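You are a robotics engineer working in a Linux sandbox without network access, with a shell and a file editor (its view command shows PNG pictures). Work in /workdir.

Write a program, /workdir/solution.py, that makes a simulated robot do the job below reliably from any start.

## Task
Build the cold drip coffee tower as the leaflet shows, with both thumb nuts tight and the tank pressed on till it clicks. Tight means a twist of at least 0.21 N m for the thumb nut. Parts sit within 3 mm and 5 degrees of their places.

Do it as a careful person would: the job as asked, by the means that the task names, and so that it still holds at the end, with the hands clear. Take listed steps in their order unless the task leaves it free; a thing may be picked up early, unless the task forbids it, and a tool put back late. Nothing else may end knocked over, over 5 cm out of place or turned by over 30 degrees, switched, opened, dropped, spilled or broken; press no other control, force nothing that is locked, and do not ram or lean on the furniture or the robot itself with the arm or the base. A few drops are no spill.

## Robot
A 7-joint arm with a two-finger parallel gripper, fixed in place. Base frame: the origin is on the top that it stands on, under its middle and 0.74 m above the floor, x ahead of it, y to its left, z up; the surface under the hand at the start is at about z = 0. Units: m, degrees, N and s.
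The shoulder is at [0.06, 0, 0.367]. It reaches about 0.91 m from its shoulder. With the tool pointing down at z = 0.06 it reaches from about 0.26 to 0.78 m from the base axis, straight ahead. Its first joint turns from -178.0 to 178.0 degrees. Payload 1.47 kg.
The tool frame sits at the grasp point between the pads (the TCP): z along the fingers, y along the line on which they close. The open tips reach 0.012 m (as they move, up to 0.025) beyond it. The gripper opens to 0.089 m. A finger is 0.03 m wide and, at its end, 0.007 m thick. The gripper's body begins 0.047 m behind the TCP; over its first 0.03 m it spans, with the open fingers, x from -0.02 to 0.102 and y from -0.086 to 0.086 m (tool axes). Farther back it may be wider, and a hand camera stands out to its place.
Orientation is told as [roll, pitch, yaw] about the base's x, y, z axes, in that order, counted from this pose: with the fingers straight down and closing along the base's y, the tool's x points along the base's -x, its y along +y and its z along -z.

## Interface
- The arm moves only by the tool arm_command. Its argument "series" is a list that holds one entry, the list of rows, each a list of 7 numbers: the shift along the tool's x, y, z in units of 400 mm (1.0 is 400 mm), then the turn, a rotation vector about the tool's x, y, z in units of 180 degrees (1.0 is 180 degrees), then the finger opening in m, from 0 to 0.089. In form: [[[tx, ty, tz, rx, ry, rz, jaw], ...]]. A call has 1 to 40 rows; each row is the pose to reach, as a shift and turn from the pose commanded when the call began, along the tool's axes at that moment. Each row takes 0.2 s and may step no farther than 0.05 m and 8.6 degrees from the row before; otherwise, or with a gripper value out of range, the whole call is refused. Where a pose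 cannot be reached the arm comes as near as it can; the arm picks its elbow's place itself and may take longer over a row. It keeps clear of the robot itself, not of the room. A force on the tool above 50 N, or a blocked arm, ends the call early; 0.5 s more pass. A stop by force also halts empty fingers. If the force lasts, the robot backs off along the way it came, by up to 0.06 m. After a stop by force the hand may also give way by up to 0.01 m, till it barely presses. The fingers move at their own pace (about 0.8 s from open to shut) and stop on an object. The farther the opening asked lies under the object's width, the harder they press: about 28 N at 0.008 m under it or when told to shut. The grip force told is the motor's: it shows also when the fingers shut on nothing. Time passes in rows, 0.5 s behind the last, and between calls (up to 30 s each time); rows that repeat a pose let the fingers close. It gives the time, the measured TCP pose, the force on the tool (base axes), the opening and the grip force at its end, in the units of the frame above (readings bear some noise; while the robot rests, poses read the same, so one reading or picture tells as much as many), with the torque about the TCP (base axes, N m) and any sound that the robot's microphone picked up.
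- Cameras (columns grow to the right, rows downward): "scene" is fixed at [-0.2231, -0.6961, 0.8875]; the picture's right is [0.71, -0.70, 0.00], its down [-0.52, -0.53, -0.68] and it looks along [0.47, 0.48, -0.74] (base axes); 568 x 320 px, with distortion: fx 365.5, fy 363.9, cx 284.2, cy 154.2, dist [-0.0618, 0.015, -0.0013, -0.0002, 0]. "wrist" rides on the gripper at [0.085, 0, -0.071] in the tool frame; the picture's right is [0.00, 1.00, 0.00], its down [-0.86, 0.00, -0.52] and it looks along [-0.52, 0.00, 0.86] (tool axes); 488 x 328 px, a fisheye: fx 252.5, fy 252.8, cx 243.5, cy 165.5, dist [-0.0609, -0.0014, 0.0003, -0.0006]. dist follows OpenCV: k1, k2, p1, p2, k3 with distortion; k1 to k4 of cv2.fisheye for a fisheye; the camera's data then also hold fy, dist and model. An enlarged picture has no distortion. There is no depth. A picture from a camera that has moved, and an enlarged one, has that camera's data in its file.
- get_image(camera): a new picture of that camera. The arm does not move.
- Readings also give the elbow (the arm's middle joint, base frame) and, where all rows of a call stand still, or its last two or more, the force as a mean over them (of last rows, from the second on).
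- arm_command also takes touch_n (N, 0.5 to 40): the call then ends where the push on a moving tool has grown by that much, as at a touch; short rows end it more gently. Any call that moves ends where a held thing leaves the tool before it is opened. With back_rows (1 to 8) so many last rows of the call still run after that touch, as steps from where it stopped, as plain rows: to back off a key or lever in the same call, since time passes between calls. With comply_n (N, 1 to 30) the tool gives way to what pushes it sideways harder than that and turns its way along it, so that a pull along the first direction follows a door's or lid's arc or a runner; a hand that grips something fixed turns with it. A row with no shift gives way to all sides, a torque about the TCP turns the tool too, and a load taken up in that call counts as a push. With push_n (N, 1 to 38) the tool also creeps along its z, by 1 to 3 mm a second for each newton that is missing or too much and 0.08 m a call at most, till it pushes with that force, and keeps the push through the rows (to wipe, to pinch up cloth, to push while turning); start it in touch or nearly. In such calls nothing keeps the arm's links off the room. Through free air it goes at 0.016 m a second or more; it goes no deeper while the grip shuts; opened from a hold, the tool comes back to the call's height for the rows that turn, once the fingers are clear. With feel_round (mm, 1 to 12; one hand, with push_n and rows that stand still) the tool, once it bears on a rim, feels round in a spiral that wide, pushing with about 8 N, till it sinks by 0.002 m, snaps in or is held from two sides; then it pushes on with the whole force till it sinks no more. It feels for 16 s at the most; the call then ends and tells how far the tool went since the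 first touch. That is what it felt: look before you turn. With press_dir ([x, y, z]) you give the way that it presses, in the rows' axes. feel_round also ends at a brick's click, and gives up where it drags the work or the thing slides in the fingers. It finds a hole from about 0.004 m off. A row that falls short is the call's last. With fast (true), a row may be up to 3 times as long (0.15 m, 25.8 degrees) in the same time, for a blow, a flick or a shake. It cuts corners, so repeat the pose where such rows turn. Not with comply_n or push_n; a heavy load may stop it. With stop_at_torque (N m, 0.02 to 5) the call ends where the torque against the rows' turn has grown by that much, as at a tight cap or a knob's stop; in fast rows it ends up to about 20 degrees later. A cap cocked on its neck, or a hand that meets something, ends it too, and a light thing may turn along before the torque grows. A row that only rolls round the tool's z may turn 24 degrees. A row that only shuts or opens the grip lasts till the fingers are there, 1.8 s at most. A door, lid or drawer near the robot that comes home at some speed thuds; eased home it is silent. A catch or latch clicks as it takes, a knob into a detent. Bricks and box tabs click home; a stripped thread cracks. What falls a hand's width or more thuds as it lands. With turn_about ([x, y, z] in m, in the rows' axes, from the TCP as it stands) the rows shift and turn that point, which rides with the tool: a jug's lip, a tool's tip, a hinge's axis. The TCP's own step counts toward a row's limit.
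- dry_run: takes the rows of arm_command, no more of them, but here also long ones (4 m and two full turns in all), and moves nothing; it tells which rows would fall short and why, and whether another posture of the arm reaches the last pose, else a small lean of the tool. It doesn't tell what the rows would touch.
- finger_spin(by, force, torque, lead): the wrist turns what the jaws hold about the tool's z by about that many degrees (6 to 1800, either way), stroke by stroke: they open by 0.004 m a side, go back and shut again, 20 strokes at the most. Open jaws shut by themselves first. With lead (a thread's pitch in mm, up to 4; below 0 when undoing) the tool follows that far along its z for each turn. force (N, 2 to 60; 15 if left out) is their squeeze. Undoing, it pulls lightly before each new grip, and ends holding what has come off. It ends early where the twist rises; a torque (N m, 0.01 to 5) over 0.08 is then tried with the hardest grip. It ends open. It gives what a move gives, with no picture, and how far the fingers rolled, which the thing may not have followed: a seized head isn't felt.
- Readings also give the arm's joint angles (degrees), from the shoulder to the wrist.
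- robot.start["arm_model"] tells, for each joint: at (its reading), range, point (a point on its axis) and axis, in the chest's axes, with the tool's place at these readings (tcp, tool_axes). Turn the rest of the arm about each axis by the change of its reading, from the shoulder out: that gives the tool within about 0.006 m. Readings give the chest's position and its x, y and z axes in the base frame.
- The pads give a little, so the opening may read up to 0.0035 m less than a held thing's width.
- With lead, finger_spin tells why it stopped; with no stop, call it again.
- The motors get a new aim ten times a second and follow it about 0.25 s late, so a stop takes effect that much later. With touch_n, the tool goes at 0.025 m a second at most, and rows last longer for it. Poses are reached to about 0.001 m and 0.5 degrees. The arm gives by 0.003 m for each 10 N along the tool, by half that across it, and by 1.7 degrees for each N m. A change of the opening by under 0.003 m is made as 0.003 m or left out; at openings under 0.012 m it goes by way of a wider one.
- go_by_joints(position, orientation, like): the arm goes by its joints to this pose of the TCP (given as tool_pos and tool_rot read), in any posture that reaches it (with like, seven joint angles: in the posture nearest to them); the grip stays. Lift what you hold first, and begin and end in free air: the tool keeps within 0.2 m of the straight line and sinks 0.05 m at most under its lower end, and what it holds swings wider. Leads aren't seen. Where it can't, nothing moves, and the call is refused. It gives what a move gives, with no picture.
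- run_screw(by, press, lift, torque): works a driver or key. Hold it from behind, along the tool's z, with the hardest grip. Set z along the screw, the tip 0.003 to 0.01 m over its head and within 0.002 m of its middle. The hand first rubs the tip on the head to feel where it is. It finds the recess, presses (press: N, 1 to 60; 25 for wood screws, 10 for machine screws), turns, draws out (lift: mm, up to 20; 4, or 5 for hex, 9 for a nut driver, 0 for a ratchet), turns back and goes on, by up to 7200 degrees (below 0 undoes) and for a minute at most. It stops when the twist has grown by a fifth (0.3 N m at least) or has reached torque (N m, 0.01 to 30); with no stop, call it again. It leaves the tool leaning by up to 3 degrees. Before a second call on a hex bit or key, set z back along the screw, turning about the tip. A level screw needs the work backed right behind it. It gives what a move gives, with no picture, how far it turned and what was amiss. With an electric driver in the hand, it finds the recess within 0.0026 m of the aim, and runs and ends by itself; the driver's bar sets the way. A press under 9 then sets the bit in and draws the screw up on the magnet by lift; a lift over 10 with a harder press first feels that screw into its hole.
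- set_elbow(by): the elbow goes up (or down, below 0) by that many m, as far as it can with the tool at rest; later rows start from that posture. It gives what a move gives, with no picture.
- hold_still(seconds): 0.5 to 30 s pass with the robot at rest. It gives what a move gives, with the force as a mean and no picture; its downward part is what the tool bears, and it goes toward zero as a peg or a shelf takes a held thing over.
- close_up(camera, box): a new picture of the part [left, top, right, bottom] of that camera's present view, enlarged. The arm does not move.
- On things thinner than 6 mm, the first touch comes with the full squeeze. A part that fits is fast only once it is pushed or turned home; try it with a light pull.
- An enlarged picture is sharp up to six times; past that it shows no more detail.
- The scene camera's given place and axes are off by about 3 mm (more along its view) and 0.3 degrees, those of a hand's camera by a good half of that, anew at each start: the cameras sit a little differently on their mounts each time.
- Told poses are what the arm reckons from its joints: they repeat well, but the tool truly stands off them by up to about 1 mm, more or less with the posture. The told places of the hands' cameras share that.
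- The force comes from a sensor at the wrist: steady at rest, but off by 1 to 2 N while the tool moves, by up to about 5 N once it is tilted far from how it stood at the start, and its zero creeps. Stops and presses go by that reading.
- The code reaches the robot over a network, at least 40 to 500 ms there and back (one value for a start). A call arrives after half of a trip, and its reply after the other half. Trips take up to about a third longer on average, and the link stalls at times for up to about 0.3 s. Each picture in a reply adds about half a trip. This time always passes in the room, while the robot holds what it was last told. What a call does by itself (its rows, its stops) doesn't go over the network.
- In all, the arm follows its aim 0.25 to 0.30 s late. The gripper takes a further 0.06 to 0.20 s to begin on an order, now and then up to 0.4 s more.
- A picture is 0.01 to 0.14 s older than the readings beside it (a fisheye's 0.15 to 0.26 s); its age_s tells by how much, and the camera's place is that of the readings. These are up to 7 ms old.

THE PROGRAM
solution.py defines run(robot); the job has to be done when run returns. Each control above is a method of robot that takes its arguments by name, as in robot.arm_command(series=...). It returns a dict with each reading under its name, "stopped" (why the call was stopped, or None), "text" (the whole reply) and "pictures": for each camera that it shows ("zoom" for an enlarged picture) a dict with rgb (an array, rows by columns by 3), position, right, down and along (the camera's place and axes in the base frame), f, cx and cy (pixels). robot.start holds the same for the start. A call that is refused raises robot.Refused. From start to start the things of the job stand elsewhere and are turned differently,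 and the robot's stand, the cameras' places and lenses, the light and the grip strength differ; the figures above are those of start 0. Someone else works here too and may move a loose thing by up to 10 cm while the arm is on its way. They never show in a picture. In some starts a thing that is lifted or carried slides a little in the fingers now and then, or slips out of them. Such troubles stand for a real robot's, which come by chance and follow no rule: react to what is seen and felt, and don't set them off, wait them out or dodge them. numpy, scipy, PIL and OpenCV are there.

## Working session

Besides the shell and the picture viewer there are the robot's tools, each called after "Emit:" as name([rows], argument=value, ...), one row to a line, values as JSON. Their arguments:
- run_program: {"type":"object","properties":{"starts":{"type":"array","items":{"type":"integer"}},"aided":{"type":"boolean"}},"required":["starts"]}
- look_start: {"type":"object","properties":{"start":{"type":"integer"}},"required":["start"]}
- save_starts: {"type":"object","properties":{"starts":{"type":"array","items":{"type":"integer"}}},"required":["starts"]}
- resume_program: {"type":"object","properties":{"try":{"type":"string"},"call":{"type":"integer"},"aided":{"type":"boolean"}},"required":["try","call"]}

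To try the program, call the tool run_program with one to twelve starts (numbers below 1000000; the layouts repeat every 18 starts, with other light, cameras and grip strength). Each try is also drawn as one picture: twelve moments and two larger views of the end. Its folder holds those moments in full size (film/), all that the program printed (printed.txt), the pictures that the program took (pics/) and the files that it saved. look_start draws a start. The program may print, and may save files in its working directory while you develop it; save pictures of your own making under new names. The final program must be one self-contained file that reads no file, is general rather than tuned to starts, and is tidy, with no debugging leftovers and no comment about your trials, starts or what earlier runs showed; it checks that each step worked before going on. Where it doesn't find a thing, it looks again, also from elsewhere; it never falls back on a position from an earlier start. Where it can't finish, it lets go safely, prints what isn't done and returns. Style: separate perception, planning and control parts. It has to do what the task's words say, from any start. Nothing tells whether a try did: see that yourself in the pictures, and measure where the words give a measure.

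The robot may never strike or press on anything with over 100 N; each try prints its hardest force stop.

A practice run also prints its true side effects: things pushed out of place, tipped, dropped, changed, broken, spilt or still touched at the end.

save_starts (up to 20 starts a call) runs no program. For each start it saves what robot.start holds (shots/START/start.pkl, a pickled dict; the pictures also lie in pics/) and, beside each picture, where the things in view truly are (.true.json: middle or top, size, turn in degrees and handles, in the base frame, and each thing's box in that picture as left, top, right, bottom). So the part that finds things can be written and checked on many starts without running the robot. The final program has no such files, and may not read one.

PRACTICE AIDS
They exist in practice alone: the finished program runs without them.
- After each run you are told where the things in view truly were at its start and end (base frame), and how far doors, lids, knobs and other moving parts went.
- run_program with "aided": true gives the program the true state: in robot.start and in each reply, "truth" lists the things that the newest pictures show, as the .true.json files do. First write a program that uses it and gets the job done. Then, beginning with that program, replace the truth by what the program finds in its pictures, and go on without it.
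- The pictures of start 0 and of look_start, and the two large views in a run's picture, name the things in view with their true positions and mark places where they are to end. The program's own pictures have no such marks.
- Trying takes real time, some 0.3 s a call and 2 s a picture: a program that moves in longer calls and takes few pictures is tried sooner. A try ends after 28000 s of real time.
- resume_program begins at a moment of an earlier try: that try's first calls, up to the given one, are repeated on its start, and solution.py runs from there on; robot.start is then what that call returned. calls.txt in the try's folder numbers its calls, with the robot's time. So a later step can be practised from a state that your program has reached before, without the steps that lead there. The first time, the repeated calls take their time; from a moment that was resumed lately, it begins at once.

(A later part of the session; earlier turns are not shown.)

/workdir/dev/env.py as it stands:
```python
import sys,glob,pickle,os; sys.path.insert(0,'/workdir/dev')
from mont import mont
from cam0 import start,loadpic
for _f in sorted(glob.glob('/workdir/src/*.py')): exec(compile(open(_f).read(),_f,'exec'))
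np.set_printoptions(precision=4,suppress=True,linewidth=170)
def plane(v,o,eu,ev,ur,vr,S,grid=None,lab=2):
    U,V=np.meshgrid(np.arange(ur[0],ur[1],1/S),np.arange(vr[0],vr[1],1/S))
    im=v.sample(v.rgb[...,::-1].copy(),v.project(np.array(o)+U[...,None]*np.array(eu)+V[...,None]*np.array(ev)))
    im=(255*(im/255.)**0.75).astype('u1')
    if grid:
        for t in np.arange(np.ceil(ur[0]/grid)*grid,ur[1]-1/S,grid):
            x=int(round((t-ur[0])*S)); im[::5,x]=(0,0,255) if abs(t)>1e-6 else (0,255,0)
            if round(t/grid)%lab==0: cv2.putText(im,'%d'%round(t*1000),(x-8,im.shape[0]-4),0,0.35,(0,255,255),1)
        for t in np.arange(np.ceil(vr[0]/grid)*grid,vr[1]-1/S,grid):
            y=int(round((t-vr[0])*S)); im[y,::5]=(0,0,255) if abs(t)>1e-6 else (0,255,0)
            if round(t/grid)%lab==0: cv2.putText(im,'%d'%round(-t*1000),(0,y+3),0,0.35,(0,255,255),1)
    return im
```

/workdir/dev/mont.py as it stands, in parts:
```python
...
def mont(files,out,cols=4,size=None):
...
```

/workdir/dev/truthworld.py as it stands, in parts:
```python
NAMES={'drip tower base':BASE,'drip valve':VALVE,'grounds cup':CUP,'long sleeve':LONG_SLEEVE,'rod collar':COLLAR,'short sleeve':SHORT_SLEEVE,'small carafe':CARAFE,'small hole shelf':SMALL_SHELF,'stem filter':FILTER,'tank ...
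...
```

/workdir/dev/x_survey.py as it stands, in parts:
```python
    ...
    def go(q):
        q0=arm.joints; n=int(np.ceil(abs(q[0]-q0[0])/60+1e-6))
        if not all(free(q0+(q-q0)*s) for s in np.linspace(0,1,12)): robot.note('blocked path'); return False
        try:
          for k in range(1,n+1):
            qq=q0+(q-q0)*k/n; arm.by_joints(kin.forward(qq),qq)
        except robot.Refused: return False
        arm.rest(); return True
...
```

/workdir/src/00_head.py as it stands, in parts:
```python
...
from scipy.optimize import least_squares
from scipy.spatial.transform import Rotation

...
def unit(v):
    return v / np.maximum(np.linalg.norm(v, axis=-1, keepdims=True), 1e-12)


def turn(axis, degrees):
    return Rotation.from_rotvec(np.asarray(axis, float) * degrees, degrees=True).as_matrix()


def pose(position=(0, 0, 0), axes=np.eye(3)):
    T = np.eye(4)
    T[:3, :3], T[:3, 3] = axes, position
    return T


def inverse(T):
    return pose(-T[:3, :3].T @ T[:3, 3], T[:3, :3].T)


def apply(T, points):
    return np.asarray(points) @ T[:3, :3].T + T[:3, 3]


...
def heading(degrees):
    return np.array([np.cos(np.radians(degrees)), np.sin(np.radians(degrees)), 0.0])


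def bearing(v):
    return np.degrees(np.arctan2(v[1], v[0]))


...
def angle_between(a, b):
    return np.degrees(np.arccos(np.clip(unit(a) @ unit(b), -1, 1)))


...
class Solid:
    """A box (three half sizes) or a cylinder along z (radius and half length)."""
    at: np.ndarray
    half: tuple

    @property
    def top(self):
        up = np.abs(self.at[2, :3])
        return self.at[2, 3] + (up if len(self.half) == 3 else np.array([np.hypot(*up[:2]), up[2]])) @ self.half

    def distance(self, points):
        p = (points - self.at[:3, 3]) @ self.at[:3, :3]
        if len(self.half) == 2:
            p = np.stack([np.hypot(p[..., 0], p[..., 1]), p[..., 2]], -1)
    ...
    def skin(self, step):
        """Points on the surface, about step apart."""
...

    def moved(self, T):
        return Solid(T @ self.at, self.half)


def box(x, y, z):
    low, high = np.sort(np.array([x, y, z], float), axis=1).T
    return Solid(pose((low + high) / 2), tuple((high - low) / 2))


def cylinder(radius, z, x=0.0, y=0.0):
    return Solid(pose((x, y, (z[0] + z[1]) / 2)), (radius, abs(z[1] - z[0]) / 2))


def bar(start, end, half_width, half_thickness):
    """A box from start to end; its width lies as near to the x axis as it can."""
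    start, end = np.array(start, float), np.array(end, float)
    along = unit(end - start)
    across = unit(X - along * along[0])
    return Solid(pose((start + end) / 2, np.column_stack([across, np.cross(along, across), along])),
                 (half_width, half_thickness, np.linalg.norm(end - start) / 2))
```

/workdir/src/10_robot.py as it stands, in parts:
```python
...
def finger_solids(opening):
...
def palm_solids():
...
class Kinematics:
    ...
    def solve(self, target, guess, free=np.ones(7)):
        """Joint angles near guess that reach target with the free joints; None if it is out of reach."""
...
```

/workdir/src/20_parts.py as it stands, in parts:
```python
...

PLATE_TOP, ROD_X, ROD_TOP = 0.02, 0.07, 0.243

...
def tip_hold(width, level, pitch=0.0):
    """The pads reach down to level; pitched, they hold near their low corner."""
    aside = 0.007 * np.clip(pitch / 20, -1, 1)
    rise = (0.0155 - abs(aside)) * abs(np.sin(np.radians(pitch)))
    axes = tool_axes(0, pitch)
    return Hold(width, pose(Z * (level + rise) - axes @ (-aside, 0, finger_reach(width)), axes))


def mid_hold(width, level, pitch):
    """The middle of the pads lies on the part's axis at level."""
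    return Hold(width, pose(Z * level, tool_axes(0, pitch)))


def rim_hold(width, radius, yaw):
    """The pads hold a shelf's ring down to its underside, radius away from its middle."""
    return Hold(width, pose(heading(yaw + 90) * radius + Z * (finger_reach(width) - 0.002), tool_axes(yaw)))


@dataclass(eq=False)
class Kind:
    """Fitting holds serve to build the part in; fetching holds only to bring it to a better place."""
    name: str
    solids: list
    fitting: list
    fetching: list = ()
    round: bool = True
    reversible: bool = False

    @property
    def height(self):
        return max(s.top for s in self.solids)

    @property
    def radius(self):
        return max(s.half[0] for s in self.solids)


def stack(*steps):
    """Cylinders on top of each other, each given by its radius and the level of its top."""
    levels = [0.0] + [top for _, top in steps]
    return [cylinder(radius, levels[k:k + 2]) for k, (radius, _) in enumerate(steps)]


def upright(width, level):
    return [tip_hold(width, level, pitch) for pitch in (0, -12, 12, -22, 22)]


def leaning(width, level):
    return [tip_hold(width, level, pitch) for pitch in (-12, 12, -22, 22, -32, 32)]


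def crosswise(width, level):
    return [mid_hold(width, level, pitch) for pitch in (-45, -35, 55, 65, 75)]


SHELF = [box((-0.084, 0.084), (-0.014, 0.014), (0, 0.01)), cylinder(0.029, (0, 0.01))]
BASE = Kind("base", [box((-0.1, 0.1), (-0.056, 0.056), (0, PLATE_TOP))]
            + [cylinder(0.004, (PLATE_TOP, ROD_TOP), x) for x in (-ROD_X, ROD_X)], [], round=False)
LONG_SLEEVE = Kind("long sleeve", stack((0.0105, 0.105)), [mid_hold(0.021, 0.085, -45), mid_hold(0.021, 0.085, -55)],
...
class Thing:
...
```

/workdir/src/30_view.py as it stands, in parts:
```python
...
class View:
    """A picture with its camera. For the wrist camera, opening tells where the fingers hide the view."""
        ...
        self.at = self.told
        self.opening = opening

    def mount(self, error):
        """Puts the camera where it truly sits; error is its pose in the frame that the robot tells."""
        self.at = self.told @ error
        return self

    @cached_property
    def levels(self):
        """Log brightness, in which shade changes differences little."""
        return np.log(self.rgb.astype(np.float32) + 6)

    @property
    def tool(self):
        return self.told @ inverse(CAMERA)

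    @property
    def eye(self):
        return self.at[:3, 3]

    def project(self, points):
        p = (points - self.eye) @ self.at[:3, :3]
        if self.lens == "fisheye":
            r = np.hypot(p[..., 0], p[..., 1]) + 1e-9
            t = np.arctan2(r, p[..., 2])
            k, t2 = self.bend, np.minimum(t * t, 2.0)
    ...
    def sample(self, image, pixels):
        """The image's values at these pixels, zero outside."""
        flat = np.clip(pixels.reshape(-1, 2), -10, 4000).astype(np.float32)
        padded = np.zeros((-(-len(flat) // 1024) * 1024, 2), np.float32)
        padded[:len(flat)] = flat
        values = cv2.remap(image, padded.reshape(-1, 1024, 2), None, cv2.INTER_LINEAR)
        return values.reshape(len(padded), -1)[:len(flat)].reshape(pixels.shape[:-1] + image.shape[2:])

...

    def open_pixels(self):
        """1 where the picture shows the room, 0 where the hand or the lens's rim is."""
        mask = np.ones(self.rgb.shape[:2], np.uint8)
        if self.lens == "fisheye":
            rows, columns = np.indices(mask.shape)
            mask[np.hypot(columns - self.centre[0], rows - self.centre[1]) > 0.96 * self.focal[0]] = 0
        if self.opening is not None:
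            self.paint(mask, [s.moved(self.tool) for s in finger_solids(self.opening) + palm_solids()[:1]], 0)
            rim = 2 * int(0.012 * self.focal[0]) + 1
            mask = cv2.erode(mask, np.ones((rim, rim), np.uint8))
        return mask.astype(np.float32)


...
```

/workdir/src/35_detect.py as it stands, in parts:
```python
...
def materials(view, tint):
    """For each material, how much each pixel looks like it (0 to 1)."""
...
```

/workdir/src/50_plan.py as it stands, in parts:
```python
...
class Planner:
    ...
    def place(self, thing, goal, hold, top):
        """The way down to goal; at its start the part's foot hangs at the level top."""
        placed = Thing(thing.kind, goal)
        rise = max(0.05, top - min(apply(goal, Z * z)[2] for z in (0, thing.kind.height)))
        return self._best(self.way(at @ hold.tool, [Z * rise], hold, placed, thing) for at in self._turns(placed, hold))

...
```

View /workdir/dev/v.png

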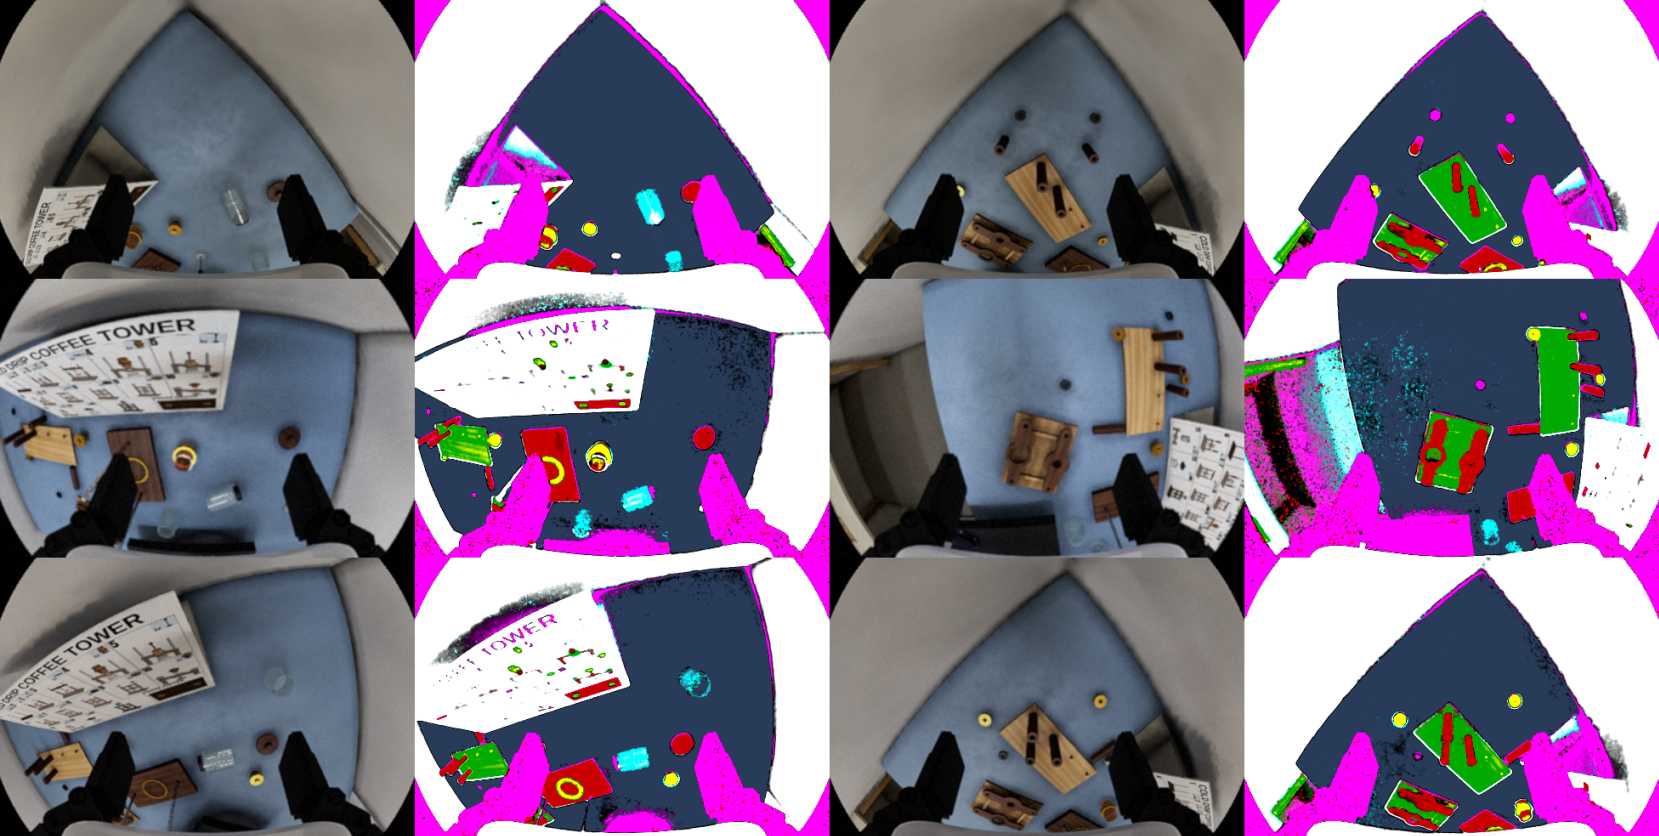

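```bash
cd /workdir; python3 - <<'E'
s=open('src/00_head.py').read()
s=s.replace('''    at: np.ndarray
    half: tuple
''','''    at: np.ndarray
    half: tuple
    material: str = None
''')
s=s.replace('''    def moved(self, T):
        return Solid(T @ self.at, self.half)
''','''    def moved(self, T):
        return Solid(T @ self.at, self.half, self.material)

    def grown(self, sideways, endways):
        by = np.r_[np.full(len(self.half) - 1, sideways), endways]
        return Solid(self.at, tuple(np.maximum(self.half + by, 1e-4)), self.material)

    def entry(self, eye, points):
        """Where the rays from eye through the points enter, in shares of the way to each; inf if they miss."""
        start = (eye - self.at[:3, 3]) @ self.at[:3, :3]
        ways = (points - eye) @ self.at[:3, :3] + 1e-12
        flat = slice(2 if len(self.half) == 2 else 0, 3)
        half = np.array(self.half[-1:] if len(self.half) == 2 else self.half)
        ends = (np.stack([-half, half])[:, None] - start[flat]) / ways[:, flat]
        near, far = ends.min(0).max(1), ends.max(0).min(1)
        if len(self.half) == 2:
            a, b = (ways[:, :2] ** 2).sum(1), ways[:, :2] @ start[:2]
            spread = b * b - a * (start[:2] @ start[:2] - self.half[0] ** 2)
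            root = np.sqrt(np.maximum(spread, 0))
            near, far = np.maximum(near, (-b - root) / a), np.minimum(far, np.where(spread > 0, (root - b) / a, -1))
        return np.where((near < far) & (far > 0), near, np.inf)

    def edges(self, eye, step):
        """The edges seen from eye: points, their tangents, and whether each lies on the outline."""
        eye = (eye - self.at[:3, 3]) @ self.at[:3, :3]
        found = []

        def straight(middle, axis, half, outline):
            count = max(1, int(2 * half / step))
            points = middle + np.outer((np.arange(count) + 0.5) * 2 / count - 1, axis) * half
            found.append((points, np.tile(axis, (count, 1)), np.full(count, outline)))

        if len(self.half) == 2:
            radius, half = self.half
            out = np.array([heading(a) for a in np.linspace(0, 360, max(16, int(6.3 * radius / step)), False)])
            for end in (-1, 1):
                face, side = end * eye[2] > half, out @ eye > radius
                seen = face | side
                found.append(((out * radius + Z * end * half)[seen], np.cross(Z, out[seen]), (face != side)[seen]))
            if np.hypot(*eye[:2]) > 1.05 * radius and self.material != "hole":
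                aside = np.degrees(np.arccos(radius / np.hypot(*eye[:2])))
                for side in (-1, 1):
                    straight(heading(bearing(eye) + side * aside) * radius, Z, half, True)
            if self.material == "hole":
                found = [found[int(eye[2] > 0)]]
        else:
            for k, signs in itertools.product(range(3), itertools.product((-1, 1), repeat=2)):
                side = np.insert(signs, k, 0)
                facing = (side * eye > self.half).sum()
                if facing:
                    straight(side * self.half, np.eye(3)[k], self.half[k], facing == 1)
        points, tangents, outline = map(np.concatenate, zip(*found or [(np.zeros((0, 3)),) * 2 + (np.zeros(0, bool),)]))
        return apply(self.at, points), tangents @ self.at[:3, :3].T, outline
''')
s=s.replace('''def box(x, y, z):''','''def box(x, y, z, material=None):''').replace("tuple((high - low) / 2))","tuple((high - low) / 2), material)")
s=s.replace("def cylinder(radius, z, x=0.0, y=0.0):","def cylinder(radius, z, x=0.0, y=0.0, material=None):").replace("(radius, abs(z[1] - z[0]) / 2))","(radius, abs(z[1] - z[0]) / 2), material)")
open('src/00_head.py','w').write(s)

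s=open('src/20_parts.py').read()
s=s.replace("0.02, 0.07, 0.243","0.022, 0.07, 0.243")
i=s.index("@dataclass(eq=False)\nclass Kind"); j=s.index("def upright(")
s=s[:i]+'''@dataclass(eq=False)
class Kind:
    """Fitting holds serve to build the part in; fetching holds only to bring it to a better place.

    Marks are holes and rims that show in pictures but take up no room of their own."""
    name: str
    solids: list
    marks: list = ()
    fitting: list = ()
    fetching: list = ()
    round: bool = True
    reversible: bool = False

    @cached_property
    def height(self):
        return max(s.top for s in self.solids)

    @cached_property
    def radius(self):
        return max(np.hypot(*s.skin(0.05)[:, :2].T).max() for s in self.solids)

    @cached_property
    def stances(self):
        """The poses in which it can rest on a level top, with its middle over the origin; upright first."""
        stances = [np.eye(4)]
        if self.round:
            corners = np.array([(side * s.half[0], s.at[2, 3] + end * s.half[1] - self.height / 2)
                                for s in self.solids for side in (-1, 1) for end in (-1, 1)])
            hull = ConvexHull(corners)
            for (a, b), (out, up, offset) in zip(corners[hull.simplices], hull.equations):
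                steady = a @ (b - a) < 0 < b @ (b - a) and np.linalg.norm(b - a) > 0.6 * -offset
                if steady and out > -0.01 and up > -0.99 and not (self.reversible and up > 0.99):
                    axes = turn(Y, np.degrees(np.arctan2(out, -up)))
                    stances.append(pose(-offset * Z - axes[:, 2] * self.height / 2, axes))
        return stances


def stack(*steps):
    """Cylinders on top of each other, each given by its radius, the level of its top and its material."""
    levels = [0.0] + [step[1] for step in steps]
    return [cylinder(radius, levels[k:k + 2], material=material) for k, (radius, _, material) in enumerate(steps)]


def hole(radius, z, x=0.0):
    return cylinder(radius, z, x, material="hole")


'''+s[j:]
i=s.index("SHELF = [box"); j=s.index("@dataclass(eq=False)\nclass Thing")
s=s[:i]+'''def shelf(name, bore, fitting):
    thick = (0, 0.01)
    solids = [box((-ROD_X, ROD_X), (-0.014, 0.014), thick, "walnut"), cylinder(0.029, thick, material="walnut")]
    return Kind(name, solids + [cylinder(0.014, thick, x, material="walnut") for x in (-ROD_X, ROD_X)],
                [hole(bore, thick), hole(0.005, thick, -ROD_X), hole(0.005, thick, ROD_X)], fitting,
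                round=False, reversible=True)


def sleeve(name, length, fitting, fetching):
    return Kind(name, stack((0.0105, length, "walnut")), [hole(0.005, (0, length))], fitting, fetching, reversible=True)


LEAFLET = Kind("leaflet", [Solid(pose((0, -0.0215, 0.131), turn(X, -30)), (0.21, 0.001, 0.15), "paper"),
                           box((-0.2, 0.2), (0, 0.096), (0, 0.16))], round=False)
PEG_BOARD = Kind("peg board", [box((-0.125, 0.125), (-0.055, 0.055), (0, 0.01), "beech")], round=False, reversible=True)
RACK = Kind("shelf rest", [box((-0.09, 0.09), (-0.075, 0.075), (0, 0.008), "beech")], round=False, reversible=True)
BASE = Kind("base", [box((-0.1, 0.1), (-0.056, 0.056), (0, PLATE_TOP), "walnut")]
            + [cylinder(0.004, (PLATE_TOP, ROD_TOP - 0.001), x) for x in (-ROD_X, ROD_X)],
            [hole(0.033, (PLATE_TOP, 0.028)), hole(0.03, (PLATE_TOP, 0.028))]
            + [hole(0.003, (0.1, ROD_TOP), x) for x in (-ROD_X, ROD_X)], round=False, reversible=True)
LONG_SLEEVE = sleeve("long sleeve", 0.105, [mid_hold(0.021, 0.085, -45), mid_hold(0.021, 0.085, -55)],
                     [tip_hold(0.021, 0.075)] + crosswise(0.021, 0.075))
SHORT_SLEEVE = sleeve("short sleeve", 0.075, [tip_hold(0.021, 0.052), mid_hold(0.021, 0.06, -45)],
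                      leaning(0.021, 0.045) + crosswise(0.021, 0.055))
WIDE_SHELF = shelf("wide-hole shelf", 0.021, [rim_hold(0.015, 0.0215, 0), rim_hold(0.015, -0.0215, 0)])
SMALL_SHELF = shelf("small-hole shelf", 0.0105, [rim_hold(0.058, 0, yaw) for yaw in (0, 15, -15)])
CARAFE = Kind("carafe", stack((0.028, 0.046, "glass"), (0.022, 0.072, "glass"), (0.0235, 0.075, "glass")), [],
              upright(0.056, 0.03), leaning(0.056, 0.03) + crosswise(0.056, 0.035))
CUP = Kind("grounds cup", stack((0.0195, 0.028, "amber"), (0.0255, 0.038, "amber"), (0.0195, 0.066, "amber")),
           [hole(0.017, (0, 0.066))], upright(0.039, 0.041), leaning(0.039, 0.04) + crosswise(0.051, 0.035))
FILTER = Kind("stem filter", stack((0.0155, 0.004, "white"), (0.0025, 0.064, None), (0.007, 0.076, "black")), [],
              upright(0.014, 0.0645), leaning(0.014, 0.06) + crosswise(0.014, 0.069))
COLLAR = Kind("collar", stack((0.012, 0.008, "black")), [hole(0.005, (0, 0.008))],
              upright(0.024, 0.0015), leaning(0.024, 0.001), reversible=True)
NUT = Kind("thumb nut", stack((0.008, 0.005, "brass"), (0.0147, 0.015, "brass")), [hole(0.005, (0, 0.015))],
           [tip_hold(0.03, 0.004)], leaning(0.03, 0.003))
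VALVE = Kind("drip valve", stack((0.01, 0.02, "brass"), (0.0177, 0.031, "brass"), (0.0057, 0.04, "brass")), [],
             upright(0.036, 0.0215), leaning(0.036, 0.015) + crosswise(0.036, 0.025))
TANK = Kind("tank", stack((0.02, 0.012, "black"), (0.028, 0.08, "glass")), [hole(0.006, (0, 0.012))],
            upright(0.056, 0.04)[:3], leaning(0.056, 0.04) + crosswise(0.056, 0.05))
LID = Kind("lid", stack((0.024, 0.005, "walnut"), (0.029, 0.011, "walnut"), (0.009, 0.029, "walnut")), [],
           upright(0.018, 0.013), leaning(0.018, 0.0125))


'''+s[j:]
open('src/20_parts.py','w').write(s)
s=open('src/00_head.py').read()
s=s.replace("from scipy.spatial.transform","from scipy.spatial import ConvexHull\nfrom scipy.spatial.transform")
open('src/00_head.py','w').write(s)
s=open('src/30_view.py').read()
s=s.replace('''    def open_pixels(self):''','''    @cached_property
    def hand(self):
        """The hand's solids that may stand in the picture."""
        solids = [] if self.opening is None else finger_solids(self.opening) + palm_solids()[:1]
        return [s.moved(self.tool) for s in solids]

    def inside(self, points):
        pixels = self.project(points)
        return ((pixels > 2) & (pixels < self.size - 3)).all(-1) & (unit(points - self.eye) @ self.at[:3, 2] > 0.53)

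    def open_pixels(self):''').replace("[s.moved(self.tool) for s in finger_solids(self.opening) + palm_solids()[:1]], 0)","self.hand, 0)")
open('src/30_view.py','w').write(s)
E
cat > src/32_fit.py <<'E'


# ======================================================================================
# Perception: fitting a part's model to the edges in pictures
# ======================================================================================

@dataclass
class Edges:
    """Points on a thing's edges in one view. Normals lie square to the line of sight and point outward."""
    points: np.ndarray
    tangents: np.ndarray
    normals: np.ndarray
    materials: np.ndarray
    outer: np.ndarray


def visible_edges(thing, view, screens=()):
    """The edges of thing that neither it, nor the hand, nor the screening solids hide."""
    solids, step = thing.solids, np.clip(thing.kind.radius / 12, 0.0015, 0.008)
    bodies = [s.grown(-0.0003, 0.0002) for s in solids]
    found = []
    for k, solid in enumerate(solids + [mark.moved(thing.at) for mark in thing.kind.marks]):
        points, tangents, outer = solid.edges(view.eye, step)
        seen, outer = view.inside(points), outer & (solid.material != "hole")
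        for body in bodies[:k] + bodies[k + 1:]:
            entry = body.entry(view.eye, points)
            if body.material != "glass":
                seen &= entry > (0.994 if solid.material == "hole" else 1.0)
            if body.material == solid.material:
                outer &= np.isinf(entry)
        normals = unit(np.cross(tangents, points - view.eye))
        normals *= np.sign(((points - solid.at[:3, 3]) * normals).sum(1, keepdims=True) + 1e-12)
        found.append([column[seen] for column in (points, tangents, normals, np.full(len(points), solid.material), outer)])
    columns = [np.concatenate(column) for column in zip(*found)]
    seen = np.ones(len(columns[0]), bool)
    for screen in [s.grown(0.0008, 0.0008) for s in view.hand] + [s for s in screens if s.material != "glass"]:
        seen &= screen.entry(view.eye, columns[0]) > 1
    return Edges(*(column[seen] for column in columns))


def colour_response(view, edges, offsets):
    """Along each outline point's normal: how well the part's material ends there."""
    span = max(2, int(round(0.004 / (offsets[1] - offsets[0]))))
    wider = np.linspace(-1, 1, len(offsets) + 2 * span) * (offsets[-1] + span * (offsets[1] - offsets[0]))
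    pixels = view.project(edges.points[:, None] + edges.normals[:, None] * wider[:, None])
    like, used = np.zeros(pixels.shape[:2], np.float32), np.zeros(len(pixels), bool)
    for material in set(edges.materials[edges.outer]) & set(view.materials):
        rows = edges.outer & (edges.materials == material)
        like[rows], used[rows] = view.sample(view.materials[material], pixels[rows]), True
    step = np.r_[np.ones(span), 0, -np.ones(span)] / span
    return ndimage.correlate1d(like, step, axis=1)[:, span:-span].clip(0), used


def edge_response(view, edges, offsets):
    """Along each point's normal: how clearly an edge runs there."""
    distance = np.linalg.norm(edges.points - view.eye, axis=1).mean()
    blur = max(offsets[1] - offsets[0], distance / view.focal[0])
    across = edges.points[:, None] + edges.normals[:, None] * offsets[:, None]
    levels = sum(view.sample(view.levels, view.project(across + edges.tangents[:, None] * blur * k))
                 for k in (-1.5, -0.5, 0.5, 1.5)) / 4
    sigma = blur / (offsets[1] - offsets[0])
    slope = ndimage.gaussian_filter1d(levels, sigma, axis=1, order=1, mode="nearest") * sigma * 2.5
    strength = np.linalg.norm(slope + 0.8 * (slope - slope.mean(2, keepdims=True)), axis=2)
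    crest = strength / (ndimage.maximum_filter1d(strength, 2 * int(2 * sigma + 0.5) + 1, axis=1) + 1e-6)
    return strength ** 2 / (strength ** 2 + 0.07 ** 2) * crest ** 4, np.ones(len(strength), bool)


def climb(responses, offsets, rates, slack):
    """The small motion that brings the edges onto the best responses, and the mean response there.

    Rates tell how each point moves along its normal with each freedom; slack is how far each is likely to go."""
    reach, rows, rates = offsets[-1], np.arange(len(rates)), rates * slack
    spacing = offsets[1] - offsets[0]

    def worth(motions, blur):
        smooth = np.pad(ndimage.gaussian_filter1d(responses, blur, axis=1), ((0, 0), (1, 1)))
        columns = np.rint((motions @ rates.T + reach) / spacing).astype(int).clip(-1, len(offsets)) + 1
        return smooth[rows, columns].mean(1) * np.exp(-0.02 * (motions ** 2).sum(1))

    spread = np.minimum(1.2, 0.7 * reach / (np.abs(rates).max(0) + 1e-9))
    trials = np.random.default_rng(0).normal(size=(500, len(slack))) * spread * np.linspace(0, 1, 500)[:, None] ** 0.5
    motions = trials[np.argsort(-worth(trials, 2.5))[:5]]
    for motion in motions:
        for window in np.array([4, 3, 3, 2, 2, 1.5, 1.5, 1.2]) * spacing:
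            near = responses * np.exp(-0.5 * ((offsets - (rates @ motion)[:, None]) / window) ** 2)
            peak = near.max(1)
            weights = peak ** 2 / window ** 2 / 4
            wanted = near ** 2 @ offsets / ((near ** 2).sum(1) + 1e-12)
            motion[:] = np.linalg.solve(rates.T * weights @ rates + np.eye(len(slack)), rates.T @ (weights * wanted))
    scores = worth(motions, 0.8)
    return motions[scores.argmax()] * slack, scores.max()


def nudged(T, frame, motion):
    """T after a small motion (shift, then rotation vector) along and about the axes of frame."""
    return frame @ pose(motion[:3], Rotation.from_rotvec(motion[3:]).as_matrix()) @ inverse(frame) @ T


def edge_rates(edges, frame):
    arms = np.cross(edges.points - frame[:3, 3], edges.normals)
    return np.hstack([edges.normals @ frame[:3, :3], arms @ frame[:3, :3]])


def fit(thing, views, slack, reaches, respond=edge_response, screens=(), frame=None):
    """The thing moved to where it matches the views best, and how well it matches (0 to 1).

    Slack (three in m, three in degrees) counts along the axes of frame: by default the base's, at the thing."""
    slack = np.array(slack) * (1, 1, 1, *np.radians([1, 1, 1])) + 1e-7
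    score = 0.0
    for reach in reaches:
        offsets, about = np.linspace(-reach, reach, 41), pose(thing.middle) if frame is None else frame
        responses, rates = [], []
        for view in views:
            edges = visible_edges(thing, view, screens)
            if len(edges.points) > 5:
                response, used = respond(view, edges, offsets)
                responses.append(response[used])
                rates.append(edge_rates(edges, about)[used])
        if sum(map(len, rates)) < 12:
            return thing, 0.0
        motion, score = climb(np.vstack(responses), offsets, np.vstack(rates), slack)
        thing = Thing(thing.kind, nudged(thing.at, about, motion))
    return thing, score
E
cat >> dev/env.py <<'E'
exec(open('/workdir/dev/truthworld.py').read())
def overlay(v,things,scale=1,screens=()):
    im=(255*(v.rgb[...,::-1]/255.)**0.65).astype('u1').copy()
    if scale!=1: im=cv2.resize(im,None,fx=scale,fy=scale,interpolation=cv2.INTER_CUBIC)
    for th,col in things:
        e=visible_edges(th,v,screens)
        for u in (v.project(e.points)+0.5)*scale-0.5: cv2.circle(im,tuple(np.int32(np.round(u*16))),12,col,-1,cv2.LINE_AA,4)
    return im
KINDS={k.name:k for k in NAMES.values()}
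E
python3 - <<'E'
exec(open('/workdir/dev/env.py').read())
import time
for k in KINDS.values(): print(k.name,[(round(angle_between(s[:3,2],Z)),round(apply(s,Z*k.height/2)[2],4)) for s in k.stances],end='; ')
D=pickle.load(open('runs/012_start18/steps.pkl','rb')); ims=[]; seen=set(); print()
for a,b in zip(D,D[1:]):
    if a['stage']=='hover' and b['stage']=='near' and a['kind'] not in seen:
        seen.add(a['kind']); th=Thing(KINDS[a['kind']],a['at']); V=[View(x['pic'],x['opening']) for x in (a,b)]
        if a['kind']=='grounds cup': seen.remove(a['kind']) if len(ims)<4 else 0; 
        if a['kind']=='grounds cup' and len(ims)<4 and 'skip' not in seen: seen.add('skip'); continue
        seen.add(a['kind'])
        if a['kind']=='tank': th.at=th.at@pose(Z*0.08,turn(X,180))
        t0=time.time(); f,sc=fit(th,V,(.004,.004,.003,1,1,2),(0.008,0.003,0.0012))
        print(a['kind'],np.round((f.middle-th.middle)*1000,1),round(sc,2),'%.2fs'%(time.time()-t0))
        ims.append(overlay(V[0] if a['kind']!='long sleeve' else V[1],[(f,(0,0,255))]))
mont(ims,'dev/v.png',4,0.85)
E
```

```text
base [(0, np.float64(0.121))]; drip valve [(0, np.float64(0.02)), (69, np.float64(0.0165)), (143, np.float64(0.0194))]; grounds cup [(0, np.float64(0.033)), (180, np.float64(0.033)), (78, np.float64(0.026)), (102, np.float64(0.026))]; long sleeve [(0, np.float64(0.0525)), (90, np.float64(0.0105))]; collar [(0, np.float64(0.004)), (90, np.float64(0.012))]; short sleeve [(0, np.float64(0.0375)), (90, np.float64(0.0105))]; carafe [(0, np.float64(0.0375)), (180, np.float64(0.0375)), (90, np.float64(0.028))]; small-hole shelf [(0, np.float64(0.005))]; stem filter [(0, np.float64(0.038)), (97, np.float64(0.0114))]; lid [(0, np.float64(0.0145)), (180, np.float64(0.0145)), (138, np.float64(0.0168))];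 thumb nut [(0, np.float64(0.0075)), (90, np.float64(0.0147)), (180, np.float64(0.0075))]; tank [(0, np.float64(0.04)), (90, np.float64(0.028)), (180, np.float64(0.04))]; wide-hole shelf [(0, np.float64(0.005))]; 
long sleeve [-4.7 -2.3 -7.2] 0.82 0.06s
carafe [ 0.5 -0.8  0.2] 0.3 0.17s
wide-hole shelf [-1.8  1.9 -2.9] 0.76 0.08s
grounds cup [ 0.1 -1.  -2.1] 0.52 0.08s
stem filter [-0.6  2.  -7.7] 0.53 0.07s
short sleeve [-0.3  0.6 -3. ] 0.56 0.05s
small-hole shelf [-0.4  1.9 -2.4] 0.68 0.05s
collar [ 2.   1.4 -1.8] 0.46 0.04s
thumb nut [ 1.2  0.1 -1.7] 0.6 0.04s
drip valve [ 0.6 -0.2 -3.1] 0.53 0.06s
tank [-0.5 -0.1 -2.1] 0.4 0.08s
lid [ 0.7 -1.1 -1.9] 0.52 0.07s
```

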